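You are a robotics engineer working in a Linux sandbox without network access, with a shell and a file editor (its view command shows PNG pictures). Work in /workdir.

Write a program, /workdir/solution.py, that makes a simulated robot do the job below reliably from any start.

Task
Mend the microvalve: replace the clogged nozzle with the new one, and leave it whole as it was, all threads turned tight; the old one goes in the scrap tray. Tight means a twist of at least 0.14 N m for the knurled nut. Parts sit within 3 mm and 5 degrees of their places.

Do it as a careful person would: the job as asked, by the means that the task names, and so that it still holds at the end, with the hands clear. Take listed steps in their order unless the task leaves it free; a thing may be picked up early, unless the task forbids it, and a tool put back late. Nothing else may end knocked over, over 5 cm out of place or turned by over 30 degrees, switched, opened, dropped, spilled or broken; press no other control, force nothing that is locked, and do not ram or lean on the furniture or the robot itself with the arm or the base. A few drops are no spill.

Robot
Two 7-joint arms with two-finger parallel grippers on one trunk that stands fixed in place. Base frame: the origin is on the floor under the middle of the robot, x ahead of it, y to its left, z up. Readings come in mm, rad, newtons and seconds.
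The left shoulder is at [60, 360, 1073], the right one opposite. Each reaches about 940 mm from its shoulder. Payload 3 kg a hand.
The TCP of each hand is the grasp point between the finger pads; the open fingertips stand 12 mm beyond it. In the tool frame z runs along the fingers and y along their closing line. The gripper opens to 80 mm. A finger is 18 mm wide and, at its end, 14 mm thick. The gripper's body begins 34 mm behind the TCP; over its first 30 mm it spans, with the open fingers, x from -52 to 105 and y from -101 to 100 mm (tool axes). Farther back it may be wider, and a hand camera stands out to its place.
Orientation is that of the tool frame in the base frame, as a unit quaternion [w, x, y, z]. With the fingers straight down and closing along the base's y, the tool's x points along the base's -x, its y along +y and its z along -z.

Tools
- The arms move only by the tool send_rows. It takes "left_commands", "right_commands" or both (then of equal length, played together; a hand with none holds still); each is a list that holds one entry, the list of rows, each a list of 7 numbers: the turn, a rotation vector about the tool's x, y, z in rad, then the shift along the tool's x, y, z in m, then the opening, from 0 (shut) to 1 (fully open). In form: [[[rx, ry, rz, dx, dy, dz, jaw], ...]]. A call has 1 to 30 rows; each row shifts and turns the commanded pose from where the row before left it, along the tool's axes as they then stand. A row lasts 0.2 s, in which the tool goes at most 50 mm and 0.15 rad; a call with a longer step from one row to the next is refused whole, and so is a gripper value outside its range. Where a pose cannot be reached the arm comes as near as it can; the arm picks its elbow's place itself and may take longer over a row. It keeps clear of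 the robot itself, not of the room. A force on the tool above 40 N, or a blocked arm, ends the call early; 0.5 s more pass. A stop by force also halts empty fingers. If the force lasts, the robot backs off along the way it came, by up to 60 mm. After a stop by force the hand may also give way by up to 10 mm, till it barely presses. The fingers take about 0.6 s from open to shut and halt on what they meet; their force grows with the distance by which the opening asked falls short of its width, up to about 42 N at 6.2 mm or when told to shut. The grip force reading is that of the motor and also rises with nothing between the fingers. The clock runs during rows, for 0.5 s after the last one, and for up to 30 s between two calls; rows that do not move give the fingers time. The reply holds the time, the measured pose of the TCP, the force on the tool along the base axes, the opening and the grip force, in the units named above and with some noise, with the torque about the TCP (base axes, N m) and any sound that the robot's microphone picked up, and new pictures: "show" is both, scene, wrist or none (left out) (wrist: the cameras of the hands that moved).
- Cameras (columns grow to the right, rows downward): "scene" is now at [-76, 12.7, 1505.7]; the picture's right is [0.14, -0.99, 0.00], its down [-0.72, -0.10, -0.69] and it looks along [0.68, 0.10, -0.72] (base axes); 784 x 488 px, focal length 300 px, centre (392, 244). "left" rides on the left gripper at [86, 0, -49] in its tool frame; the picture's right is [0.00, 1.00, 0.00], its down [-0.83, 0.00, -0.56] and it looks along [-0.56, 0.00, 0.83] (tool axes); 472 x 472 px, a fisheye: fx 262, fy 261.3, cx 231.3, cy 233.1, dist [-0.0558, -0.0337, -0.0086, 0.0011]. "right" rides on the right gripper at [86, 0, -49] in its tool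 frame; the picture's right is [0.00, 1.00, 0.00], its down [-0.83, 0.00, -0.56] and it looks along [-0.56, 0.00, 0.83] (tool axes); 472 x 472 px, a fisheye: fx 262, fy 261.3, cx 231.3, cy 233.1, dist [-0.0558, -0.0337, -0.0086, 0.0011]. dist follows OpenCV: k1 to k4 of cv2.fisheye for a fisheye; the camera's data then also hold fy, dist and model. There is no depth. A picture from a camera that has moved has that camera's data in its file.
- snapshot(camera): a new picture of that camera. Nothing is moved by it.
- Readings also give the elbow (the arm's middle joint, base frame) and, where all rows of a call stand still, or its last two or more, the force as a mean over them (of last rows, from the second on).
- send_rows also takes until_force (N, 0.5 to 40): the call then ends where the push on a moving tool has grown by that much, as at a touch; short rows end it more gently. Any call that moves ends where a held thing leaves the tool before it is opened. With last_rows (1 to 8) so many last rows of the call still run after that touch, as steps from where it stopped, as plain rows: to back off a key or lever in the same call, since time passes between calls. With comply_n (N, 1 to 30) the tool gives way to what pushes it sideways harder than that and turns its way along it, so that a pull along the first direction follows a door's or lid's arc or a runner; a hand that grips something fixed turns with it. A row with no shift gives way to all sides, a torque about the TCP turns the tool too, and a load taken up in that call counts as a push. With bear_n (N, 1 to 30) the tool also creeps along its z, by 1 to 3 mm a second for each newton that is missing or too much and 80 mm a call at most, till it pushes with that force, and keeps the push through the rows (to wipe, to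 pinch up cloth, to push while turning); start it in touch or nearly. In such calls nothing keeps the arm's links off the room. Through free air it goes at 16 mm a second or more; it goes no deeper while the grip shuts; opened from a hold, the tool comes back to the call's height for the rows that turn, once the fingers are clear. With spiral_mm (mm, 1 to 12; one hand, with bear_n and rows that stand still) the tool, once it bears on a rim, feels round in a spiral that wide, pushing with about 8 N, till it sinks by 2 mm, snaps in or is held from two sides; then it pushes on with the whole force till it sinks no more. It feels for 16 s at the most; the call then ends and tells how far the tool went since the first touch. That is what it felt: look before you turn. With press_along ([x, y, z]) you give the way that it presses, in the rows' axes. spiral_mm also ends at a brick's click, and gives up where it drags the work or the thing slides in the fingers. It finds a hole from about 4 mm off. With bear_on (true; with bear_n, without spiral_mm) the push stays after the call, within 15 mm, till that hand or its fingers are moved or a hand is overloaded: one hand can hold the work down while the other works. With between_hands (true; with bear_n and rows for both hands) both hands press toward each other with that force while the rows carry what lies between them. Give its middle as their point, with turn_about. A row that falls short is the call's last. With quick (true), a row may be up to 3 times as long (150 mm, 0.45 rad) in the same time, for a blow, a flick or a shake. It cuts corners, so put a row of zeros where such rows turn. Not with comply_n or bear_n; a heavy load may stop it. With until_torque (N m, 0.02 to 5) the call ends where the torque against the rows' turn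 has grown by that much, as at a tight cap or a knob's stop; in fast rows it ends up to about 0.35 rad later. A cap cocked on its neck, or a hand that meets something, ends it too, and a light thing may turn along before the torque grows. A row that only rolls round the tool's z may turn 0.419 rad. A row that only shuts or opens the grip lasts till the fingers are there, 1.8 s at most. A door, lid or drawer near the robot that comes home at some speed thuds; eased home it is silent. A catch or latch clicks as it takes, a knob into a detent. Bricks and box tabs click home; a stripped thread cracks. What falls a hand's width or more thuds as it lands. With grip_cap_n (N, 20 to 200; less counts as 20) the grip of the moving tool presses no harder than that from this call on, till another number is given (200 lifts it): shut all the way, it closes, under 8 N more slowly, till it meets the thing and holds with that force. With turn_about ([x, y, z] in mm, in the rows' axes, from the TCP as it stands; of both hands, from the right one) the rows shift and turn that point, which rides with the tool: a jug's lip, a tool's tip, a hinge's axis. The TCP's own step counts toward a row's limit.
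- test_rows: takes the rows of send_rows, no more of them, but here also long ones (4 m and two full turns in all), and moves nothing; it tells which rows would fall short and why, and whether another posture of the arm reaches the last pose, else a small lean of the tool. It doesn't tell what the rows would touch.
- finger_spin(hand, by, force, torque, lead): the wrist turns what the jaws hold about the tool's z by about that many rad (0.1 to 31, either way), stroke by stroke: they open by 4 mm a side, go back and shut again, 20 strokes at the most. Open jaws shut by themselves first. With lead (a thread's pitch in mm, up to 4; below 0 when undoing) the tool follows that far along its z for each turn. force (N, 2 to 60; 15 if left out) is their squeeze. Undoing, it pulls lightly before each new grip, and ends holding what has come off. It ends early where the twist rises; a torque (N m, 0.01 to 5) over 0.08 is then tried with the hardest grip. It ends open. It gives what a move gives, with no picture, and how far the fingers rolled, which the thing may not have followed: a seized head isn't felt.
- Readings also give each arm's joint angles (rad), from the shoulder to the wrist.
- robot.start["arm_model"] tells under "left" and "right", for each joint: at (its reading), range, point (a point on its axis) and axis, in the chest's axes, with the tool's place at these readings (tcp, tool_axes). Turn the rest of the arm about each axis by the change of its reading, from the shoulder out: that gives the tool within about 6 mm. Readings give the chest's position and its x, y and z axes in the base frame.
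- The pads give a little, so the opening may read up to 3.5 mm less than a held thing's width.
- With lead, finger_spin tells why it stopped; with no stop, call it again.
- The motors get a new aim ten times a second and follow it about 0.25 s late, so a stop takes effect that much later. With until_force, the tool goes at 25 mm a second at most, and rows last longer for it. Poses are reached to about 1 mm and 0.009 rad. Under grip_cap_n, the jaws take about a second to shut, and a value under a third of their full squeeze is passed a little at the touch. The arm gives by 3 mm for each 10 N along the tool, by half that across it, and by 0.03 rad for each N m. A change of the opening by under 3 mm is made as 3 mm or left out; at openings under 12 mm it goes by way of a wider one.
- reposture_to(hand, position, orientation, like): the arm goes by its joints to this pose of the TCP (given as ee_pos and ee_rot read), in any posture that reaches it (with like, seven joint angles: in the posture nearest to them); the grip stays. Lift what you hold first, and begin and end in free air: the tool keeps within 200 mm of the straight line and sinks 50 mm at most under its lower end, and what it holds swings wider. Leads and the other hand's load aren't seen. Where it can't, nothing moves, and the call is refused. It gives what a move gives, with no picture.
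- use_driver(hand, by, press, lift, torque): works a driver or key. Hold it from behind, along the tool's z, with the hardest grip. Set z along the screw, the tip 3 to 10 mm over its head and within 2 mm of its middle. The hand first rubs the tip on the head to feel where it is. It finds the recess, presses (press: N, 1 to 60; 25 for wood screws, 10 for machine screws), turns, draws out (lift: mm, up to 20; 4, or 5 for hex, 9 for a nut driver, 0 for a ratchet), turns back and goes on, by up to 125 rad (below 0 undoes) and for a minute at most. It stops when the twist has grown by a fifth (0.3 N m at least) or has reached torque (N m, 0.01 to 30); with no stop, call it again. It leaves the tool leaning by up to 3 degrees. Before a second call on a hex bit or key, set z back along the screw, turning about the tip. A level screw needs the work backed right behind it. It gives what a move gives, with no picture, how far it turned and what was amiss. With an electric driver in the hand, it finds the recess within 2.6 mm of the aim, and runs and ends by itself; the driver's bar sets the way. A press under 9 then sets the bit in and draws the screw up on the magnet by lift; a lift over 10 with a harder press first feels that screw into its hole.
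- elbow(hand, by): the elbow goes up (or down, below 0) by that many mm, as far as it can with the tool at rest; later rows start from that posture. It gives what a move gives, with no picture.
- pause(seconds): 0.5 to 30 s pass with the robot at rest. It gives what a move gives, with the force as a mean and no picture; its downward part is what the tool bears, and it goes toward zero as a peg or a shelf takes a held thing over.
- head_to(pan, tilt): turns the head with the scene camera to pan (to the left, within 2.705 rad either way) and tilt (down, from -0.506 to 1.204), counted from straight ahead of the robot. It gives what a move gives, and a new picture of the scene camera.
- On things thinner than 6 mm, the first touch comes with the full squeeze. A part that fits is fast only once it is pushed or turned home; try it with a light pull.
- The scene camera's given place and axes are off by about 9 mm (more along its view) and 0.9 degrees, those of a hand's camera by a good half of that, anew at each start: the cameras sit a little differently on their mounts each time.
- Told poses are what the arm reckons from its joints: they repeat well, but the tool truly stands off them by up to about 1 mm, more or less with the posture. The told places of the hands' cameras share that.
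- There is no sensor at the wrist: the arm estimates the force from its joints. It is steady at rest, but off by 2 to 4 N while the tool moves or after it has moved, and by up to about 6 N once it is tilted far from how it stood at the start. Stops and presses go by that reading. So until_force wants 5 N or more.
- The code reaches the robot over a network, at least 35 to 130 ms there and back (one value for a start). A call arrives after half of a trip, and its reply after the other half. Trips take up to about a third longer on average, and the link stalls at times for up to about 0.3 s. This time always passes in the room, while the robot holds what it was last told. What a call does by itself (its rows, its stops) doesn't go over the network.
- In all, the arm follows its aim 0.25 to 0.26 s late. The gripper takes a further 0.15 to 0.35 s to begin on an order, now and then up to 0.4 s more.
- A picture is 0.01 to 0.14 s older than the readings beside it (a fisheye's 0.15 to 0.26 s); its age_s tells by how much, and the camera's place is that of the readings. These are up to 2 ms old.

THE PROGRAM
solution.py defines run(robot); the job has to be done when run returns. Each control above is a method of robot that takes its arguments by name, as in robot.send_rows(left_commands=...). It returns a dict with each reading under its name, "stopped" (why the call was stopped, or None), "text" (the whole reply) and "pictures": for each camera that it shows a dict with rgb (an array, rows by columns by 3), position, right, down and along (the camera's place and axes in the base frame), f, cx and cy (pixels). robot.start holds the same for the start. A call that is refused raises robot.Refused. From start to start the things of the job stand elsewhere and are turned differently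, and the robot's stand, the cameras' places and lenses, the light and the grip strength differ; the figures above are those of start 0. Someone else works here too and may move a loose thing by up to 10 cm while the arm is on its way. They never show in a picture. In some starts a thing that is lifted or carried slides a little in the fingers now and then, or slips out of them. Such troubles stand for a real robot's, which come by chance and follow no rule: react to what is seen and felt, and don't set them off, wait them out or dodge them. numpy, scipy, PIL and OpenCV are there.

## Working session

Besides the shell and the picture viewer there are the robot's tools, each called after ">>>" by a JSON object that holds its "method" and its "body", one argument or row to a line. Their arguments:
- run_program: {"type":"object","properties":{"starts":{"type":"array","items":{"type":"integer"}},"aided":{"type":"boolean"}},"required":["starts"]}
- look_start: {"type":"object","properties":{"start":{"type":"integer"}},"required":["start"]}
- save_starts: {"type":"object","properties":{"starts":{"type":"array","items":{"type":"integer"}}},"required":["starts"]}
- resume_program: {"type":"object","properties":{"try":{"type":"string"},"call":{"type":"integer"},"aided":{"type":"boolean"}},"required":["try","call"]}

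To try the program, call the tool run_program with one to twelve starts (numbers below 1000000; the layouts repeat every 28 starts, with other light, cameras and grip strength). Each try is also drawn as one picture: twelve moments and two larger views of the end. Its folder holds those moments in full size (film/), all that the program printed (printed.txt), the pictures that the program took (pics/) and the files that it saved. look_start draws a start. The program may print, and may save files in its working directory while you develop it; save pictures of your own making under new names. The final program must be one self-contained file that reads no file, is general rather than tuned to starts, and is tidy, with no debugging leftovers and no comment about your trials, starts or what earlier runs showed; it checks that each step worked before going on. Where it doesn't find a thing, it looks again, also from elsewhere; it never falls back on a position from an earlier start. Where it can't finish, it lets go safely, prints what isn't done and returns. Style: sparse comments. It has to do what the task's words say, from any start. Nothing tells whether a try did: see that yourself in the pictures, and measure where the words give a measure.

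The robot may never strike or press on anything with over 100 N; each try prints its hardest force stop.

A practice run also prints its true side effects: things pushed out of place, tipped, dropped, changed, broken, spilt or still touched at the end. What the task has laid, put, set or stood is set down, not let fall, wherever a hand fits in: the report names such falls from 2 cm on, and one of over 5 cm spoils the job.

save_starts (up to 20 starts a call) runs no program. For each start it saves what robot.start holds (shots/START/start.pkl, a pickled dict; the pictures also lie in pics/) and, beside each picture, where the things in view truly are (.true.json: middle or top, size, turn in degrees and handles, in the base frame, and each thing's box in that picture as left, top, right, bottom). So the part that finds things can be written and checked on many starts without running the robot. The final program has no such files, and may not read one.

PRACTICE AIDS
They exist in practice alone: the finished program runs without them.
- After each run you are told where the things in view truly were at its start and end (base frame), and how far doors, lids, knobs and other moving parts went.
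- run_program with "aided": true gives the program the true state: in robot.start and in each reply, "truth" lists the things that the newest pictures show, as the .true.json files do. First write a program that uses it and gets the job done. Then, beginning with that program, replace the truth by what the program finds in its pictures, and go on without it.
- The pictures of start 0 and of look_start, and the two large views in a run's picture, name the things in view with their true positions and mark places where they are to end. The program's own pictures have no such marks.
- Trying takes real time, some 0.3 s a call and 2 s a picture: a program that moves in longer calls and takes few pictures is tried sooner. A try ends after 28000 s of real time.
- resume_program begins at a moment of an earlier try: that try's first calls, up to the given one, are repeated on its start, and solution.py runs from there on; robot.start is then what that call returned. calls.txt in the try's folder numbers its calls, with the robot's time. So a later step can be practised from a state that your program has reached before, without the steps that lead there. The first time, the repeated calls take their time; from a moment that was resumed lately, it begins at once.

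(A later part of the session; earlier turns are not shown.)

```bash
cd /workdir && cat src/50_cell.py src/70_handling.py
```

```text
# ---------------------------------------------------------------- the work cell

HOVER, OVERHEAD = 40.0, 300.0


class Cell:
    """What is known of the bench, and moving the hands about it."""

    def __init__(self, robot):
        self.robot = robot
        self.arms = [Arm(robot, 'left'), Arm(robot, 'right')]
        self.main = self.active = self.bench = None
        self.leaflet = NOTHING
        self.hood = Part('hood', HOOD, (0, 0, 82))
        self.nuts = [Part('nut', NUT, (s * STUD_OFFSET, 0, 92)) for s in (-1, 1)]
        self.plate = Part('heater plate', PLATE, (0, 0, 80.5))
        self.old = Part('clogged nozzle', OLD_NOZZLE, (0, 0, 80.5))
        self.new = Part('new nozzle', NEW_NOZZLE, (0, 0, 80.5), fitted=False)
        self.tray = Part('scrap tray', TRAY)
        self.parts = [self.hood, *self.nuts, self.plate, self.old, self.new, self.tray]

    @property
    def level(self):
        return self.bench[2, 3]

    def uprights(self, without=None):
        boxes = (VALVE + PEGS).at(self.bench) + self.leaflet
        for part in self.parts:
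            if part is not without and part not in [arm.load for arm in self.arms]:
                boxes += part.boxes
        return boxes

    def obstacles(self, without=None):
        return self.uprights(without) + SUPPORTS.at(self.bench)

    def floor_under(self, point):
        floors = SUPPORTS.at(self.bench) + self.tray.boxes
        return self.level + 200 - floors.hit(np.array([*point[:2], self.level + 200]), -Z[None])[0]

    def crowding(self, arm, poses):
        """How far the wrist's bulk may reach into the leaflet at those tool poses."""
        return np.maximum(0, WRIST_BULK - self.leaflet.distance(arm.wrist_middle(poses)))

    def on_bench(self, point):
        return all(low < c < high for c, (low, high) in zip(apply(inv(self.bench), point), BENCH_AREA))

    def rest_pose(self, arm):
        return pose(arm.shoulder + [280, arm.sign * 80, 50], hand_axes(0))

    def withdraw(self, arm):
        goal = self.rest_pose(arm)
        if self.bench is None:
            arm.go(shifted(arm.aim, Z * max(0, goal[2, 3] - arm.aim[2, 3])), goal)
        elif np.linalg.norm(arm.T[:3, 3] - goal[:3, 3]) > 20:
            self.travel(arm, goal)
        if arm.twist > 8 and np.linalg.norm(arm.T[:3, 3] - goal[:3, 3]) < 20:
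            arm.untwist()

    def route(self, arm, start, goal, margin):
        """The lowest up, across and down way that keeps the margin."""
        body, obstacles = arm.body(), self.obstacles()
        lowest = max(start[2, 3], goal[2, 3])
        for z in np.arange(lowest, max(lowest + 1, self.level + 380), 15):
            up, over = shifted(start, Z * (z - start[2, 3])), shifted(goal, Z * (z - goal[2, 3]))
            across = np.array(arm.line(up, over, 12))
            upright = np.array(arm.line(start, up, 12) + arm.line(over, goal, 12))
            at_ends = body.clearance([start, goal], obstacles).min()
            if (min(arm.leeway(across).min(), arm.leeway(upright).min()) > min(0, arm.leeway(start)) - 4
                    and body.clearance(across, obstacles).min() >= margin
                    and body.clearance(upright, obstacles).min() >= min(margin, at_ends) - 2):
                return [up, over, goal]
        return None

    def way(self, arm, goal, *beyond):
        """Stops to the goal that keep clear and that the arm can follow, also to the poses beyond."""
        near = unit((arm.shoulder - self.bench[:3, 3]) * [1, 1, 0])
        via = pose(self.bench[:3, 3] + 70 * near + Z * 230, hand_axes(bearing(-near)))
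        for margin, goals in ((14, [goal]), (6, [goal]), (6, [via, goal])):
            legs = [self.route(arm, a, b, margin) for a, b in zip([arm.aim, *goals], goals)]
            if all(legs) and arm.reaches(sum(legs, []) + list(beyond)):
                return sum(legs, [])
        return None

    def travel(self, arm, goal):
        """False if the hand lost its load or was stopped on the way."""
        stops = self.way(arm, goal) or self.route(arm, arm.aim, goal, 2)
        if not stops:
            raise Trouble('there is no clear way for the hand')
        return arm.go(*stops)

    def look(self, arm, point, ranges=(130, 170, 220, 290), earlier=(), without=None, face=None):
        """A picture of the point, at an angle to the earlier views or onto a face; None if the hand finds no place."""
        options = []
        for heading, pitch, aside, distance in itertools.product(range(0, 360, 15), (-15, 0, 15, 30), (12, 34), ranges):
            R = hand_axes(heading, pitch)
            sight = R @ turn(-Y * aside) @ Z
            cost = (distance - ranges[0]) / 5 + abs(pitch) / 1.5 + abs(aside + pitch - 34) / 4
            cost += sum(max(0, 48 - angle_between(sight, point - view.eye)) * 1.5 for view in earlier)
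            if face is not None:
                cost += 3 * max(0, angle_between(-sight, face) - 45)
            options.append((cost, pose(point - distance * sight - R @ CAMERA, R)))
        costs, poses = map(np.array, zip(*options))
        costs += np.abs(arm.roll(poses) - arm.roll(arm.aim)) / 15 + self.crowding(arm, poses)
        fine = arm.leeway(poses) > 4
        costs, poses = costs[fine], poses[fine]
        costs[arm.body().clearance(poses, self.obstacles()) < 14] = np.inf
        screens, marks = self.uprights(without), point + np.vstack([ring(12, -6, 4), [0, 0, 10]])
        for i in np.argsort(costs)[:300]:
            eye = apply(poses[i], CAMERA)
            costs[i] += 20 * np.sum(screens.hit(eye, unit(marks - eye)) < np.linalg.norm(marks - eye, axis=1) - 8)
        for i in np.argsort(costs)[:10]:
            stops = np.isfinite(costs[i]) and self.way(arm, poses[i])
            if stops and arm.go(*stops):
                return arm.view()
        return None


GRASP_PITCHES, PLACE_PITCHES = np.arange(-50, 31, 5), np.arange(-70, 31, 5)
REGRIP, ODD_GRASP, OTHER_ARM = 80.0, 22.0, 68.0  # planning costs
Grasp = namedtuple('Grasp', 'tool opening grip hold')


def stances(shape, holds):
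    """For each hold, the cost of setting the thing down at each pitch of the hand."""
    axes = np.array([hand_axes(0, pitch) for pitch in PLACE_PITCHES])
    up = axes[:, 2] @ holds[:, :3, :3]
    costs = [REGRIP * regrips + 0.7 * lean + 150 * (lean > tolerance)
             for side, tolerance, regrips in shape.rests for lean in [angle_between(up, side)]]
    height = -(up @ shape.corners.T).min(-1) - holds[:, :3, 3] @ axes[:, 2].T
    return np.min(costs, 0) + np.abs(PLACE_PITCHES) / 4 + 8 * np.maximum(0, reach_under(axes) + 0.6 - height)


def tools_about(points, heading, floor):
    """Tool poses with that heading all about the points, and their pitches."""
    ahead, centre = turn(Z * heading) @ X, points.mean(0) * [1, 1, 0]
    length = np.abs((points - centre) @ ahead).max() + 6
    tools, pitches = [], []
    for pitch in GRASP_PITCHES:
        axes = hand_axes(heading, pitch)
        lowest = floor + 1 + reach_under(axes)
        for along, z in itertools.product(np.linspace(-length, length, 9),
                                          np.linspace(lowest, max(lowest, points[:, 2].max() + 10), 7)):
            tools.append(pose(centre + along * ahead + z * Z, axes))
            pitches.append(pitch)
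    return np.array(tools), np.array(pitches)


def on_pads(points, holds):
    """How deep each point of a thing held so lies within the pads' outline."""
    x, _, z = np.moveaxis(points @ holds[:, :3, :3].transpose(0, 2, 1) + holds[:, None, :3, 3], -1, 0)
    return np.min([9 - np.abs(x), FINGERTIP - z, z + 10], 0)


def likeness(tools, others, within=0.25):
    """For each tool pose, how many of the others are turned about the same way."""
    return sum(np.abs(tools[:, :3, :3] - other[:3, :3]).max((1, 2)) < within for other in others)


class Handler(Finder):
    """Picking up and setting down loose things."""

    def fitting_grasps(self, part):
        """Grasps of an upright part with which it can go onto the valve."""
        shape = part.shape
        if angle_between(part.T[:3, 2], Z) < 5:
            upright = pose(part.middle, swing(part.T[:3, 2], Z) @ part.T[:3, :3])
            holds = [shape.hold @ pose(R=turn(Z * a)) for a in range(0, 360, min(shape.symmetry, 180))]
            holds = np.array([hold for hold in holds if self.seat_pose(part, hold) is not None]).reshape(-1, 4, 4)
            width = shape.grips[0].width
            yield shape.grips[0], width, np.zeros(len(holds)), upright @ inv(holds), holds

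    def other_grasps(self, part):
        """Grasps of a part as it lies, by grip and heading, with the cost of setting it down after them."""
        shape, R = part.shape, part.T[:3, :3]
        for grip in shape.grips:
            point = apply(part.T, grip.points.mean(0))
            base = bearing(R @ grip.axes[0]) if grip.axes else bearing(R[:, 0 if abs(R[2, 2]) > 0.95 else 2])
            for heading in base + np.arange(0, 360, 15):
                across = turn(Z * heading) @ Y
                axis = R @ grip.axes[0] if grip.axes else unit(across - R[:, 2] * (across @ R[:, 2]))
                axis = axis * np.sign(axis @ across)
                miss = angle_between(axis, across)
                if miss > grip.slack:
                    continue
                settled = pose(point, swing(axis, across)) @ pose(part.middle - point, R)
                tools, pitches = tools_about(apply(settled, grip.points), heading, self.floor_under(point))
                holds = inv(tools) @ settled
                bite = np.sort(on_pads(grip.points, holds))[:, -3]
                keep = (bite > 2) & (on_pads(grip.avoid, holds).max(1, initial=-9) < -1.5)
                if keep.any():
                    costs = (ODD_GRASP + miss / 2 + np.abs(pitches) / 3 + 3 * np.maximum(0, 6 - bite)
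                             + np.linalg.norm(holds[:, :3, 3], axis=1) / 6 + 4 * shape.grips.index(grip))[keep]
                    width = 2 * np.abs((apply(part.T, shape.corners) - point) @ across).max()
                    yield grip, width, costs + stances(shape, holds[keep]).min(1), tools[keep], holds[keep]

    def choose_grasp(self, part, favourite, failed=()):
        """The least cost, with its arm and grasp, shunning the tool poses that failed."""
        obstacles, best = self.obstacles(part), (np.inf, None, None)
        for family in (self.fitting_grasps, self.other_grasps):
            for (grip, width, costs, tools, holds), arm, spare in itertools.product(family(part), self.arms, (14, 7)):
                leeway = np.minimum(arm.leeway(tools), arm.leeway(shifted(tools, Z * HOVER)))
                costs = costs + 14 - spare + np.maximum(0, 15 - leeway) + np.abs(arm.roll(tools) + 30) / 40
                costs += OTHER_ARM * (arm is not favourite) + self.crowding(arm, tools)
                costs += 25 * likeness(tools, failed)
                keep = np.flatnonzero((leeway > 0) & (costs < best[0]))
                if len(keep) and width + spare <= FULL_OPENING:
                    hand = PALM + fingers(width + spare)
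                    gaps = np.array([hand.clearance(shifted(tools[keep], Z * z), obstacles, 7) for z in (0, 5, 18, HOVER)])
                    clear = (gaps.min(0) > 0.5) & (PALM.clearance(tools[keep], part.boxes, 7) > 4)
                    costs = np.where(clear, costs[keep] + 9 * np.maximum(0, 6 - gaps[1:].min(0)), np.inf)
                    if costs.min() < best[0]:
                        i = keep[costs.argmin()]
                        best = costs.min(), arm, Grasp(tools[i], width + spare, grip, holds[i])
            if best[0] < ODD_GRASP:
                break
        return best

    def seat_pose(self, part, hold):
        """The tool pose that puts the part, held so, in its place on the valve."""
        arm, shape = self.main, part.shape
        if shape is NUT:
            R = hand_axes(self.work_heading(arm)[0])
            return pose(apply(self.bench, part.seat[:3, 3]) - R @ hold[:3, 3], R)
        tools = np.array([self.bench @ part.seat @ pose(R=turn(Z * a)) @ inv(hold) for a in range(0, 360, shape.symmetry)])
        room = (PALM + fingers(shape.grips[0].width + 8)).clearance(shifted(tools, Z * 4), VALVE.at(self.bench))
        costs = np.where((arm.leeway(tools) > 0) & (room > 2), np.abs(arm.roll(tools) + 30), np.inf)
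        return tools[costs.argmin()] if np.isfinite(costs.min()) else None

    def square_on(self, arm):
        """Whether the jaws are flat on the faces by which the load is fitted."""
        return arm.grip is arm.load.shape.grips[0] and arm.gap < arm.grip.width + 0.7

    def ready(self, arm):
        """Whether the arm holds its load so that it can go onto the valve."""
        shape = arm.load.shape
        return (arm is self.main and self.square_on(arm) and angle_between(arm.hold[:3, 2], -Z) < 4
                and np.linalg.norm((arm.hold - shape.hold)[:3, 3]) < 6 and self.seat_pose(arm.load, arm.hold) is not None)

    def above(self, part, tool, spare):
        """The tool pose raised till the fingertips are that far over the part."""
        top = apply(part.T, part.shape.corners)[:, 2].max()
        return shifted(tool, Z * (top + spare + reach_under(tool) - tool[2, 3]))

    def hover(self, part, tool):
        return max(shifted(tool, Z * HOVER), self.above(part, tool, 10), key=lambda T: T[2, 3])

    def take(self, arm, part, grasp):
        """From above the part: goes down and shuts the jaws on it."""
        tool = grasp.tool
        arm.go(self.above(part, tool, 5), exact=True)
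        blocked = all(arm.feel(tool, force) and arm.T[2, 3] > tool[2, 3] + 2 for force in (7, 9))
        if blocked or not (arm.go(tool) and arm.grasp(grasp.grip)):
            arm.jaws(grasp.opening)
            arm.go(self.hover(part, tool))
            return False
        arm.load, arm.grip, arm.hold = part, grasp.grip, inv(arm.T) @ tool @ grasp.hold
        arm.hold[1, 3] = grasp.hold[1, 3]
        if part.shape.flats and self.square_on(arm):
            arm.hold = arm.hold @ pose(R=turn(Z * wrap(bearing(arm.hold[1]), part.shape.symmetry)))
        return True

    def lift(self, arm, height):
        """Raises the load; lets go of it if it sticks."""
        part, start = arm.load, arm.aim
        was = start @ arm.hold
        if arm.play(arm.line(start, shifted(start, Z * height), 8)) or not self.carrying(arm):
            return self.carrying(arm)
        arm.go(start)
        self.let_go(arm)
        part.T = was
        return False

    def carrying(self, arm):
        """Whether the load is still in the jaws, be it by a thinner place; if not, it is taken to lie under them."""
        part = arm.load
        if part and not arm.holds(arm.grip):
            arm.jaws(0.0)
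            arm.grip, arm.hold = next(filter(arm.holds, part.shape.grips), None), shifted(arm.hold, Z * 8)
            if arm.grip is None:
                part.T = arm.T @ arm.hold
                part.T[2, 3] = self.level + part.shape.top
                part.lost, part.tumbled, part.fitted, arm.load = True, True, False, None
        return arm.load is not None

    def pushes(self, part):
        """Strokes of the shut fingers that bring the part toward open ground: cost, arm, first and last tool pose."""
        obstacles, uprights, hand = self.obstacles(part), self.uprights(part), PALM + fingers(0)
        corners, floor = apply(part.T, part.shape.corners), self.floor_under(part.middle)
        turns = [hand_axes(*angles) for angles in itertools.product(range(0, 360, 15), range(-50, 31, 10))]
        for way, length in itertools.product(ring(1, 0, 16), (30, 60, 90)):
            goal, track = part.middle + length * way, [shifted(part.T, Z * 2 + s * way) for s in range(10, length + 1, 10)]
            if not self.on_bench(goal + 30 * way) or part.shape.boxes.clearance(track, obstacles).min() < 0:
                continue
            behind = part.middle - way * (((part.middle - corners) @ way).max() + 18)
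            height = max(floor, self.floor_under(behind)) + 1.5
            starts = np.array([pose([*behind[:2], height + reach_under(R)] - FINGERTIP * R[:, 2] * [1, 1, 0], R) for R in turns])
            ends = shifted(starts, way * (length + 6))
            gaps = np.min([hand.clearance(tools, obstacles, 6) for tools in (starts, (starts + ends) / 2, ends)]
                          + [hand.clearance(shifted(starts, Z * z), obstacles + part.boxes, 6) for z in (0, 20, HOVER)], 0)
            for arm in self.arms:
                costs = (OTHER_ARM * (arm is not self.main) - min(uprights.distance(goal)[0], 110) + 30 * (1 + starts[:, 2, 2])
                         + self.crowding(arm, starts) + max(0, arm.stretch(pose(goal, FINGERS_DOWN)) - STRETCH + 30))
                costs[(gaps < 1) | (np.minimum(arm.leeway(starts), arm.leeway(ends)) < 2)] = np.inf
                if np.isfinite(costs.min()):
                    yield costs.min(), arm, starts[costs.argmin()], ends[costs.argmin()]

    def push_free(self, part):
        """Pushes a part away from where the jaws don't get round it."""
        for _, arm, start, end in sorted(self.pushes(part), key=lambda push: push[0])[:8]:
            self.use(arm).opening = 0.0
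            stops = self.way(arm, self.hover(part, start), start, end)
            if stops and arm.go(*stops):
                if not arm.feel(start, 7):
                    arm.feel(end, 9)
                    part.T = shifted(part.T, (arm.T - start)[:3, 3])
                arm.go(self.hover(part, arm.aim))
                return

    def pick_up(self, part, favourite=None):
        """Returns the arm that holds the part."""
        failed = []
        for _ in range(9):
            for arm in self.arms:
                if arm.load is part and self.carrying(arm):
                    return self.use(arm)
            if part.lost:
                self.locate(part)
            _, arm, grasp = self.choose_grasp(part, favourite or self.main, failed)
            if arm is None:
                self.push_free(part)
                part.lost = True
                continue
            part.lost = not arm.calibrated
            self.use(arm).opening = grasp.opening
            if part.lost:
                continue
            planned, stops = part.T, self.way(arm, self.hover(part, grasp.tool), grasp.tool)
            if not stops:
                failed.append(grasp.tool)
                continue
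            if arm.go(*stops) and self.in_place(part, arm):
                grasp = grasp._replace(tool=part.T @ inv(planned) @ grasp.tool)
                if self.take(arm, part, grasp) and self.lift(arm, 24):
                    return arm
                failed += [] if part.lost else [grasp.tool]
            part.lost = True
        raise Trouble(f'the {part.name} could not be picked up')

    def in_place(self, part, arm):
        """Checks the part's place from where the hand is, unless it is hidden from there."""
        view, marks = arm.view(), part.middle + ring(6, 0, 6)
        hidden = self.uprights(part).hit(view.eye, unit(marks - view.eye)) < np.linalg.norm(marks - view.eye, axis=1) - 5
        return self.confirm(part, view) or hidden.any()

    def check_hold(self, arm):
        """Measures how the load has slid in the jaws, if the picture shows it well."""
        view, part, expected = arm.view(), arm.load, arm.T @ arm.hold
        x, y, z = arm.T[:3, :3].T
        if part.shape is NUT:
            match, found = fit_nut([view], [expected], np.arange(-1, 8, 0.25)[:, None] * z)
            arm.hold = inv(arm.T) @ found if match > 0.25 else arm.hold
            return
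        blob = self.patch_at(part, view, expected[:3, 3])
        rim = () if blob is None else self.rim(part.shape, view, blob, about=expected)
        if rim and len(rim[1]) >= 12:
            freedom = [[*x, 0, 0, 0], [*y * 0.5, 0, 0, 0], [*z * 3, 0, 0, 0], [0, 0, 0, *y * 2]]
            found, match = fit_pose(part.shape.pieces, expected, [rim], freedom)
            if match > 0.5:
                arm.hold = inv(arm.T) @ shifted(found, -y * ((found - expected)[:3, 3] @ y))

    def free_spots(self, arm, taker):
        """Places on the bare bench for the arm's load, with costs; the taker must get there too."""
        shape, grid = arm.load.shape, lattice(range(-270, 281, 20), range(-190, 71, 20), [0])
        spots, from_valve = apply(self.bench, grid), np.linalg.norm(grid, axis=1)
        floors = Boxes(SUPPORTS.T[1:], SUPPORTS.half[1:]).at(self.bench)
        room = (self.uprights(arm.load) + floors).distance(spots) - shape.radius
        costs = 1.5 * np.maximum(0, 40 - room) + from_valve / 10 + np.maximum(0, 120 - from_valve)
        costs += np.maximum(0, -150 - grid[:, 1]) / 2 + np.maximum(0, TRUNK + 90 - spots[:, 0])
        for other, apart in ((self.new, 90 + shape.radius * 1.5), (self.hood, 100)):
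            if other is not arm.load and other.T is not None and not other.fitted:
                costs += np.maximum(0, apart - np.linalg.norm((spots - other.middle)[:, :2], axis=1))
        for other in {arm, taker}:
            stretch = other.stretch(np.array([pose(spot + Z * 15, FINGERS_DOWN) for spot in spots]))
            costs += 2 * np.maximum(0, stretch - STRETCH + 40)
        keep = np.argsort(np.where(room > 8, costs, np.inf))[:min(120, np.sum(room > 8))]
        return costs[keep], spots[keep]

    def placings(self, arm, extras, spots):
        """Tool poses that set the load down on one of the spots, cheap ones first but varied, with their costs."""
        shape, stance = arm.load.shape, stances(arm.load.shape, arm.hold[None])[0]
        costs, tools = [], []
        for i, heading in itertools.product(np.argsort(stance)[:6], bearing(self.bench[:3, 0]) + np.arange(0, 360, 15)):
            R = hand_axes(heading, PLACE_PITCHES[i])
            held = pose(R=R) @ arm.hold
            height = max(reach_under(R) + 0.6, shape.below(held[:3, :3]) - held[2, 3])
            costs.append(stance[i] + extras)
            tools.append(shifted(np.tile(pose([*-held[:2, 3], height], R), (len(spots), 1, 1)), spots))
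        costs, tools = np.concatenate(costs), np.concatenate(tools)
        leeway = np.minimum(arm.leeway(tools), arm.leeway(shifted(tools, Z * HOVER)))
        costs += np.maximum(0, 20 - leeway) + np.abs(arm.roll(tools) - arm.roll(arm.aim)) / 12
        costs += 2 * self.crowding(arm, tools) + 60 * likeness(tools, arm.stopped_at)
        order = np.argsort(np.where(leeway > 2, costs, np.inf))[:min(5000, np.sum(leeway > 2))]
        hand, tools = PALM + fingers(arm.gap + 15), tools[order]
        costs = costs[order] + 3 * (14 - hand.clearance(shifted(tools, Z * 6), self.uprights(arm.load), 14))
        ranks = np.where(hand.clearance(tools, self.obstacles(arm.load), 4) < 0.3, np.inf, costs)
        for _ in range(min(10, np.isfinite(ranks).sum())):
            i = ranks.argmin()
            if self.way(arm, shifted(tools[i], Z * 25), tools[i]):
                yield costs[i], tools[i]
            ranks += 15 * likeness(tools, [tools[i]], 0.6)
            ranks += 10 * (np.linalg.norm(tools[:, :3, 3] - tools[i, :3, 3], axis=1) < 50)

    def settled(self, part, T):
        """The pose to which the part tips and sinks from T."""
        R = T[:3, :3]
        side = max((rest[0] for rest in part.shape.rests), key=lambda up: up @ R[2])
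        R = swing(R @ side, Z) @ R
        return pose([*T[:2, 3], self.floor_under(T[:3, 3]) + part.shape.below(R)], R)

    def let_go(self, arm):
        part = arm.load
        part.T, arm.load = arm.T @ arm.hold, None
        arm.jaws(max(arm.gap, arm.grip.width) + (8 if part.fitted else 14))
        arm.go(self.hover(part, arm.aim))

    def set_down(self, arm, tool):
        """Lowers the load till it touches and lets go. False if it was lost on the way."""
        part = arm.load
        if self.travel(arm, shifted(tool, Z * 25)):
            for force in (6, 9):
                if not arm.feel(shifted(tool, -Z * 8), force) or arm.T[2, 3] < tool[2, 3] + 3:
                    break
        elif self.carrying(arm):
            arm.stopped_at.append(tool)
            arm.go(shifted(arm.aim, Z * 30))
            return False
        if not self.carrying(arm):
            return False
        regripped = not self.ready(arm)
        self.let_go(arm)
        part.T = self.settled(part, part.T)
        part.lost = regripped or not self.in_place(part, arm)
        return True

    def put_aside(self, arm, taker=None):
        """Sets the load down where the taker gets a good hold of it next."""
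        part, taker, best = arm.load, taker or self.main, (np.inf, None)
        for cost, tool in self.placings(arm, *self.free_spots(arm, taker)):
            part.T = self.settled(part, tool @ arm.hold)
            further = min(self.choose_grasp(part, taker)[0], 5 * REGRIP)
            best = min(best, (cost + further, tool), key=lambda b: b[0])
            if further < ODD_GRASP:
                break
        if best[1] is None:
            raise Trouble(f'there is no room to set the {part.name} down')
        return self.set_down(arm, best[1])

    def park(self, part):
        """Sets a part down out of the way, or sees that it has fallen where it does no harm."""
        for _ in range(5):
            if part.lost:
                self.locate(part)
                corners = apply(inv(self.bench) @ part.T, part.shape.corners)
                off_valve = corners[:, 2].max() < 60 or np.linalg.norm(corners[:, :2], axis=1).min() > 150
                if off_valve and self.tray.boxes.distance(part.middle)[0] > part.shape.radius:
                    return
            if self.put_aside(self.pick_up(part)) and not part.lost:
                return
        raise Trouble(f'the {part.name} could not be set aside')
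```

```bash
cd /workdir && cat src/60_finding.py
```

```text
SEARCH_PLACES = [(0, -100, 10), (190, -10, 10), (-190, -60, 10), (0, 100, 10), (210, -150, 10), (-200, 90, 10)]
LIKELY = 0.28  # the least match that is acted on when nothing better is found


class Finder(Cell):
    """Finding the valve and the loose things."""

    def hood_guesses(self, view):
        guesses = []
        for blob in view.blobs((view.yellow < -0.19) & (view.red < -0.14), least=40):
            point = view.on_level(blob.mean(0), USUAL_BENCH_HEIGHT + self.hood.seat[2, 3])
            area = len(blob) * (np.linalg.norm(point - view.eye) / view.lens['f']) ** 2
            if 1200 < area < 12000 and np.linalg.norm(point[:2]) < 1000:
                guesses.append(point)
        return sorted(guesses, key=lambda p: np.linalg.norm(p[:2]))

    def overhead_pair(self, arm, point):
        """Two pictures from above everything, a sideways step apart."""
        heading = bearing(point * [1, 1, 0])
        R, views = hand_axes(heading, 5), []
        for side in (arm.sign, -arm.sign):
            T = pose([*(point + turn(Z * heading) @ [-90, 70 * side, 0])[:2], USUAL_BENCH_HEIGHT + OVERHEAD + 20], R)
            while arm.stretch(T) > STRETCH - 15:
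                T = shifted(T, 10 * unit((arm.shoulder - T[:3, 3]) * [1, 1, 0]))
            if not (self.travel(arm, T) if self.bench is not None else arm.go(T)):
                raise Trouble('the arm was stopped on its way')
            views.append(arm.view())
        return views

    def mask(self, part, view):
        """The pixels of the part's colour, but for those on other things like it."""
        mask = part.shape.colour(view)
        if part in (self.old, self.new):
            other = self.old.boxes + self.tray.boxes if part is self.new else self.new.boxes
            pixels = np.argwhere(mask)
            depth = (BRASS_FITTING.at(self.bench) + other).hit(view.eye, view.rays(pixels[:, ::-1]), 3.0)
            mask[tuple(pixels[np.isfinite(depth)].T)] = False
        return mask

    def patch_at(self, part, view, point):
        """The largest patch of the part's colour about the point's place in the picture."""
        mask, sight = part.shape.colour(view), point - view.eye
        pixels = np.argwhere(mask)
        rays = view.rays(pixels[:, ::-1])
        mask[tuple(pixels[np.linalg.norm(np.cross(rays, sight), axis=1) > 1.6 * part.shape.radius].T)] = False
        pixel, span = view.project(point), part.shape.radius * view.lens['f'] / np.linalg.norm(sight)
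        blobs = [b for b in view.blobs(mask, least=25) if np.linalg.norm(b - pixel, axis=1).min() < 0.5 * span]
        return max(blobs, key=len, default=None)

    def rim(self, shape, view, blob, screens=NOTHING, depth=np.inf, about=None):
        """The outline points that are not hidden and lie near the shape at the pose given."""
        pixels = view.outline(blob, shape.tint)
        rays = view.rays(pixels)
        keep = (screens.hit(view.eye, rays, 2.0) >= depth) & np.isinf(view.fingers.hit(view.eye, rays, 1.5))
        if about is not None and keep.any():
            keep &= np.abs(off_silhouette(shape.pieces, about, view.T, view.own_rays(pixels))) < 0.35 * shape.radius + 3
        return view, pixels[keep]

    def hood_rims(self, views, point):
        blobs = [(view, self.patch_at(self.hood, view, point)) for view in views]
        rims = [self.rim(HOOD, view, blob) for view, blob in blobs if blob is not None]
        return [rim for rim in rims if len(rim[1]) > 30]

    def place_valve(self, hood):
        yaw = bearing(hood[:3, 0])
        if turn(Z * yaw)[:2, 1] @ hood[:2, 3] < 0:
            yaw += 180
        self.bench = pose(hood[:3, 3], turn(Z * yaw)) @ inv(self.hood.seat)
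        for part in self.parts:
            if part.fitted:
                part.T = self.bench @ part.seat

    def find_valve(self):
        """Returns the arm that found it and its two overhead pictures."""
        for arm in self.arms:
            self.withdraw(arm)
        pan, tilt = self.robot.start['head pan, tilt']
        for aside in (0, 0.5, -0.5):
            view = View(self.robot.head_to(pan=pan + aside, tilt=tilt)['pictures']['scene'])
            for point in self.hood_guesses(view)[:3]:
                arm = self.active = self.nearer_arm(point + [0, -55, 0])
                views = self.overhead_pair(arm, point)
                rims = self.hood_rims(views, point)
                if len(rims) == 2:
                    point, _ = crossing(*(a for v, pixels in rims for a in (v.eye, v.rays(pixels.mean(0)))))
                    fits = [fit_pose(HOOD.pieces, pose(point, turn(Z * yaw)), rims, sliding(30, 40) + [[0, 0, 20, 0, 0, 0]])
                            for yaw in range(0, 180, 45)]
                    hood, match = max(fits, key=lambda f: f[1])
                    if match > 0.5:
                        self.place_valve(hood)
                        return arm, views
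                self.withdraw(arm)
        raise Trouble('the valve was not found')

    def nearer_arm(self, point):
        return min(self.arms, key=lambda arm: np.linalg.norm(point - arm.shoulder))

    def adjust_mount(self, arm, rims, height_known):
        """Fits the camera's seat on the hand and the hood's pose to several views."""
        rays = [(view.told, view.own_rays(pixels)) for view, pixels in rims]
        spread = np.array([4, 4, 8, 0.5, 0.5, 0.5, 20, 20, 0.01 if height_known else 10, 0.01, 0.01, 10])

        def misses(x):
            mount, hood = nudged(np.eye(4), x[:6]), nudged(self.hood.T, x[6:])
            return [off_silhouette(HOOD.pieces, hood, told @ mount, own) * 150 / np.linalg.norm((hood - told)[:3, 3])
                    for told, own in rays]

        x = np.zeros(12)
        for scale in (3.0, 0.4):
            x = least_squares(lambda x: np.concatenate([x / spread] + [0.4 * softened(m / scale) for m in misses(x)]),
                              x, method='lm', xtol=1e-5, ftol=1e-5).x
        if np.median(np.abs(np.concatenate(misses(x)))) > 0.6:
            return False
        arm.mount, self.hood.T = nudged(np.eye(4), x[:6]), nudged(self.hood.T, x[6:])
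        return True

    def touch_top(self, arm, point, heading):
        """The height of what lies under the shut fingers near the point."""
        touch = pose(point + Z * FINGERTIP, hand_axes(heading))
        self.travel(arm, shifted(touch, Z * 25))
        if arm.opening > 0:
            arm.jaws(0.0)
        arm.go(shifted(touch, Z * 10))
        felt = arm.feel(shifted(touch, -Z * 10))
        height = arm.T[2, 3] - FINGERTIP - 0.5
        arm.go(shifted(touch, Z * 25))
        return height if felt else None

    def calibrate(self, arm, views=()):
        """Looks at the hood from several sides; returns its outlines once they give the camera's seat."""
        close = []
        for count in range(1, 8):
            close += filter(None, [self.look(arm, self.hood.middle, (150, 190, 240), close[-3:], self.hood)])
            rims = self.hood_rims([*views, *close], self.hood.middle)
            if count >= 4 and len(rims) >= 4 and self.adjust_mount(arm, rims, self.main.calibrated):
                return rims
        return None

    def measure_valve(self, arm, views):
        """The valve's exact place, from pictures of the hood and a touch on it."""
        rims = self.calibrate(arm, views) or self.calibrate(arm)
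        if not rims:
            raise Trouble('the hand camera could not be calibrated')
        self.place_valve(self.hood.T)
        top = self.touch_top(arm, apply(self.hood.T, Z * HOOD.top), self.work_heading(arm)[0])
        arm.jaws(FULL_OPENING)
        if top is None:
            raise Trouble('the hood is not where it was seen')
        self.hood.T[2, 3] = top - HOOD.top
        self.adjust_mount(arm, rims, True)
        self.place_valve(self.hood.T)
        arm.calibrated = True

    def work_heading(self, arm):
        """The heading along the valve that leaves the arm most leeway at the nuts, and that leeway."""
        options = []
        for heading in bearing(self.bench[:3, 0]) + np.array([0, 180]):
            poses = np.array([pose(apply(self.bench, nut.seat[:3, 3] + Z * 10), hand_axes(heading + a))
                              for nut in self.nuts for a in (-55, 0, 55)])
            options.append((arm.leeway(poses).min(), -abs(arm.roll(poses[1])), heading))
        leeway, _, heading = max(options)
        return heading, leeway

    def measure_leaflet(self, views):
        points = apply(inv(self.bench), printed_points(*views))
        points = points[(points[:, 1] > 60) & (np.abs(points[:, :2]).max(1) < 500)
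                        & (points[:, 2] > 15) & (points[:, 2] < OVERHEAD)]
        terms, best = np.column_stack([np.ones(len(points)), points[:, 0], points[:, 2]]), np.zeros(0, bool)
        for trio in np.random.default_rng(0).integers(0, max(1, len(points)), (300 * (len(points) > 9), 3)):
            plane = np.linalg.lstsq(terms[trio], points[trio, 1], rcond=None)[0]
            near = np.abs(terms @ plane - points[:, 1]) < 4
            if near.sum() > best.sum() and 0 < plane[2] < 1.2:
                best = near
        if best.sum() < 10:
            return False
        foot, askew, slope = np.linalg.lstsq(terms[best], points[best, 1], rcond=None)[0]
        along, normal = unit(np.array([1, askew, 0])), unit(np.array([-askew, 1, -slope]))
        face = pose((0, foot, 0), np.column_stack([along, normal, np.cross(along, normal)]))
        extent = apply(inv(face), points[best])[:, 0]
        self.leaflet = Boxes.spanning((extent.min() - 70, extent.max() + 70, 0, 60, 0, 320)).at(self.bench @ face)
        return True

    def use(self, arm):
        """Makes way for the arm, and calibrates its camera the first time."""
        for _ in range(3):
            if self.active is not arm or arm.twist > 75:
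                self.withdraw(self.active)
                self.active = arm
            if arm.calibrated:
                return arm
            arm.calibrated = True
            if (self.hood.lost or not self.calibrate(arm)) and not self.hood.fitted:
                self.locate(self.hood)
                arm.calibrated = False
        raise Trouble('the hand camera could not be calibrated')

    def sightings(self, part, view):
        """Places where the picture shows something like the part, each with its pixels."""
        shape, found = part.shape, []
        for blob in view.blobs(self.mask(part, view)):
            point = view.on_level(blob.mean(0), self.level + 0.8 * shape.top)
            distance = np.linalg.norm(point - view.eye)
            if (self.on_bench(point) and view.inside(blob.mean(0))
                    and shape.area[0] < len(blob) * (distance / view.lens['f']) ** 2 < shape.area[1]
                    and self.leaflet.hit(view.eye, unit(point - view.eye)[None])[0] > distance - 10):
                found.append((point, blob))
        return found

    def nearest_sighting(self, part, view, near, within):
        """The sighting whose line of sight passes nearest to that place."""
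        found = [(np.linalg.norm(np.cross(unit(point - view.eye), near - view.eye)), point, blob)
                 for point, blob in self.sightings(part, view)]
        distance, point, blob = min(found, key=lambda f: f[0], default=(np.inf, None, None))
        return (point, blob) if distance < within else None

    def shows(self, part, view, points):
        """Which of the points are in the picture and not behind other known things."""
        sight = points - view.eye
        shown = view.inside(view.project(points))
        depth = (self.uprights(part) + view.fingers).hit(view.eye, unit(sight[shown]), 2.0)
        shown[shown] = depth > np.linalg.norm(sight[shown], axis=1) + 4
        return shown

    def nut_at(self, views, near, step):
        """The match and the pose of a nut resting about there, with any side up."""
        floors = {round(self.floor_under(point), 1) for point in near + ring(7, 0, 4)}
        turns = [np.eye(3), turn(X * 180)] + [turn(Z * a) @ turn(Y * tilt) for tilt in (50, 90)
                                              for a in np.arange(0, 360, 20 * step)]
        guesses = [pose([*near[:2], floor + NUT.below(R)], R) for floor in floors for R in turns]
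        return fit_nut(views, guesses, square(10, step))

    def nut_sightings(self, nut, view):
        """The likeliest places of a nut: where edges of all directions crowd on the bench, and fit one."""
        us, vs = (np.arange(low, high, 2.0) for low, high in BENCH_AREA)
        grid = apply(self.bench, lattice(us, vs, [11]))
        pixels, shown = view.project(grid), self.shows(nut, view, grid) & (np.linalg.norm(grid - view.eye, axis=1) < 380)
        a, b, strength = (cv2.GaussianBlur((view.sample(cv2.GaussianBlur(image, (0, 0), 1), pixels) * shown)
                                           .reshape(len(us), -1), (0, 0), 3) for image in view.edges)
        rough = strength - np.hypot(a, b)
        peaks = np.flatnonzero((rough == cv2.dilate(rough, np.ones((9, 9)))) & (rough > 0.3))
        screws, found = SUPPORTS.at(self.bench).corners(), []
        for i in peaks[np.argsort(-rough.flat[peaks])][:12]:
            match, T = self.nut_at([view], grid[i], 1.25)
            likeness = match * rough.flat[i] - 0.1 * (np.linalg.norm(screws - T[:3, 3], axis=1).min() < 20)
            found.append((likeness, T[:3, 3]))
        return [point for likeness, point in sorted(found, key=lambda f: -f[0]) if likeness > 0.09]

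    def part_rim(self, part, view, point, blob, about=None):
        return self.rim(part.shape, view, blob, self.uprights(part), np.linalg.norm(point - view.eye) + 5, about)

    def fit_resting(self, part, rims, point):
        """The best pose on the floor there, with any side up, or else a free one."""
        shape = part.shape
        floor = self.level if part is self.tray else self.floor_under(point)
        fits = []
        for up in (Z, Y, X)[:len(shape.rests)]:
            for yaw in range(0, 360 if len(shape.pieces) > 1 else 180, 45):
                R = turn(Z * yaw) @ swing(up, Z)
                fits.append(fit_pose(shape.pieces, pose([*point[:2], floor + shape.below(R)], R), rims, sliding(20, 40)))
            fits.sort(key=lambda f: -f[1])
            if fits[0][1] > 0.8:
                return fits[0]
        T, match = fits[0]
        if len(rims) > 1 and part is not self.tray:
            free, better = max((fit_pose(shape.pieces, pose(point, start[:3, :3]), rims, np.diag([10, 10, 10, 40, 40, 40]))
                                for start, _ in fits[:8]), key=lambda f: f[1])
            differs = angle_between(free[2, :3], T[2, :3]) > 8 or abs(free[2, 3] - T[2, 3]) > 2.5
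            if better > match + 0.08 and differs and (len(shape.pieces) > 1 or self.propped(part, free)):
                return free, better
        return T, match

    def propped(self, part, T):
        """Whether something is there for the part to lean on at that pose."""
        floors = [self.floor_under(corner) for corner in apply(T, part.shape.corners)]
        return np.ptp(floors) > 2 or part.shape.boxes.clearance(T, self.uprights(part))[0] < 4

    def measure_nut(self, nut, views, near):
        views = [view for view in views if self.shows(nut, view, near[None] + Z * 5)[0]]
        if len(views) < 3:
            return 0, None
        T = self.nut_at(views, near, 0.8)[1]
        guesses = [T, T @ pose(Z * 4, turn(X * 180))] if abs(T[2, 2]) < 0.1 else [T]
        fits = [fit_nut(views, [nudged(guess, [0, 0, 0, 0, 0, a]) for a in range(-12, 13, 4)], square(2, 0.25))
                for guess in guesses]
        match, T = max(((match + 0.15 * (0.7 - bore_shade(views, T)), T) for match, T in fits), key=lambda f: f[0])
        return (match, T) if self.uprights(nut).distance(T[:3, 3])[0] > 4 else (0, None)

    def measure(self, part, views, near):
        """The match and the pose of a loose part about that place, from views of it."""
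        shape = part.shape
        if shape is NUT:
            return self.measure_nut(part, views, near)
        seen = [(view, *s) for view in views for s in [self.nearest_sighting(part, view, near, shape.radius + 50)] if s][-2:]
        if len(seen) < min(2, len(views)):
            return 0, None
        point = seen[0][1]
        if len(seen) > 1:
            point, miss = crossing(*(a for view, _, blob in seen for a in (view.eye, view.rays(blob.mean(0)))))
            if miss > 0.4 * shape.radius + 2 or not -5 < point[2] - self.level < 125:
                return 0, None
        rims = [rim for rim in (self.part_rim(part, view, point, blob) for view, _, blob in seen) if len(rim[1]) > 10]
        if not rims:
            return 0, None
        T, match = self.fit_resting(part, rims, point)
        if len(shape.pieces) == 1:
            last = np.eye(4) if part.T is None else part.T
            alike = [T @ np.diag([a, b, a * b, 1]) for a in (1, -1) for b in (1, -1)]
            T = max(alike, key=lambda S: 9 * S[2, 2] + np.sum(S[:3, :3] * last[:3, :3]))
        return match, T

    def confirm(self, part, view):
        """Refines the part's pose from one picture. False if it isn't about where it was."""
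        shape, middle = part.shape, part.middle
        if shape is NUT:
            match, T = fit_nut([view], [part.T], square(5, 0.25))
            found = match > (0.25 if part.T[2, 2] > 0.9 else 0.17)
        else:
            blob = self.patch_at(part, view, middle)
            rim = () if blob is None else self.part_rim(part, view, middle, blob, part.T)
            if not rim or len(rim[1]) < 12:
                return False
            T, match = fit_pose(shape.pieces, part.T, [rim], sliding(4, 10))
            found = match > 0.5
        if found and np.linalg.norm(T[:3, 3] - middle) < 5:
            part.T = T
            return True
        return False

    def darkest(self, end):
        """How dark the hood's face toward that end of its z gets; NaN if it cannot be seen."""
        face = apply(self.hood.T, lattice(range(-38, 39, 2), range(-12, 13, 2), [end * HOOD.top]))
        arm = self.use(self.arm_for(self.hood.middle))
        view = self.look(arm, face.mean(0), (170, 220, 290), face=end * self.hood.T[:3, 2])
        return np.percentile(view.sample(view.level, view.project(face)), 5) if view else np.nan

    def upside_down(self):
        """Whether the hood is open where its top was taken to be: by touch if it stands, else by its dark inside."""
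        hood = self.hood
        if hood.T[2, 2] < 0.98:
            return self.darkest(1) < self.darkest(-1)
        top = apply(hood.T, Z * HOOD.top)
        arm, heading = max(itertools.product(self.arms, bearing(hood.T[:3, 0]) + np.array([-90, 90])),
                           key=lambda o: min(o[0].leeway(pose(top, hand_axes(o[1]))), 10) + (o[0] is self.main))
        return self.touch_top(self.use(arm), top, heading) is None

    def looks(self, part, point, count, earlier=(), ranges=None):
        """Up to so many pictures of that place, from different sides."""
        views = list(earlier)
        ranges = ranges or ((130, 170, 220, 290) if part.shape.radius < 30 else (200, 240, 290))
        for _ in range(count):
            view = self.look(self.use(self.arm_for(point)), point, ranges, views[-2:], part)
            if view is None:
                return
            views.append(view)
            yield view

    def inspect(self, part, near, views):
        """Looks at that place from more sides; the best match and pose of the part there."""
        best = 0, None
        for count, view in enumerate(self.looks(part, near, 4, views)):
            views = [*views, view]
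            if len(views) > 1:
                best = max(best, self.measure(part, views, near), key=lambda f: f[0])
            if best[0] > part.shape.certain or (count > 1 and best[0] < 0.8 * LIKELY):
                break
        return best

    def note_tray(self, views):
        for point, _ in self.sightings(self.tray, views[0]) + self.sightings(self.tray, views[-1]):
            match, T = self.measure(self.tray, views, point)
            if match > 0.35:
                self.tray.T = T
                return

    def search_views(self, part):
        """Pictures of where the part was last, then of all the bench; and whether each is a close one."""
        places = apply(self.bench, SEARCH_PLACES)
        if part.T is not None:
            places = sorted(places, key=lambda p: np.linalg.norm(p - part.middle))
            for view in self.looks(part, part.middle, 2):
                yield view, True
        for point in places:
            for view in self.looks(part, point, 2, ranges=(240, 300)):
                if part is not self.tray and not self.confirm(self.tray, view):
                    self.note_tray([view])
                yield view, False

    def locate(self, part):
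        """Finds a loose part and measures how it lies."""
        tried, best = [], (0, None)
        for view, close in self.search_views(part):
            spots = self.nut_sightings(part, view) if part.shape is NUT else [p for p, _ in self.sightings(part, view)]
            for spot in [s for s in spots[:3] if sum(np.linalg.norm(s - t) < 18 for t in tried) < 2][:2]:
                tried.append(spot)
                near = close and np.linalg.norm(spot - view.eye) < 170 + 2 * part.shape.radius
                best = max(best, self.inspect(part, spot, [view] * bool(near)), key=lambda f: f[0])
                if best[0] > part.shape.certain:
                    break
            if best[0] > part.shape.certain:
                break
        if best[0] < LIKELY:
            raise Trouble(f'the {part.name} was not found')
        part.T, part.lost = best[1], False
        part.tumbled |= part.T[2, 2] < 0.98
        if part is self.hood and part.tumbled and self.upside_down():
            part.T = part.T @ pose(R=turn(X * 180))

    def arm_for(self, point):
        """The main arm, unless the place is out of its reach."""
        if self.main.stretch(pose(point + Z * 10, FINGERS_DOWN)) < STRETCH + 60:
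            return self.main
        return self.nearer_arm(point)

    def survey(self):
        arm, views = self.find_valve()
        self.main = arm
        if self.work_heading(arm)[1] < 10:
            self.main = max(self.arms, key=lambda a: self.work_heading(a)[1])
        if self.main is not arm:
            self.withdraw(arm)
            arm = self.active = self.main
            views = self.overhead_pair(arm, self.hood.middle)
        if not self.measure_leaflet(views):
            self.leaflet = Boxes.spanning((-350, 350, 120, 200, 0, OVERHEAD)).at(self.bench)
        self.note_tray(views)
        self.measure_valve(arm, views)
        self.measure_leaflet(views)
        self.note_tray(views)
        if self.tray.T is None:
            self.locate(self.tray)
        for point, _ in self.sightings(self.new, views[0]):
            if self.nearest_sighting(self.new, views[1], point, 12):
                self.new.T, self.new.lost = pose(point), True
        if self.new.T is None:
            self.locate(self.new)
```

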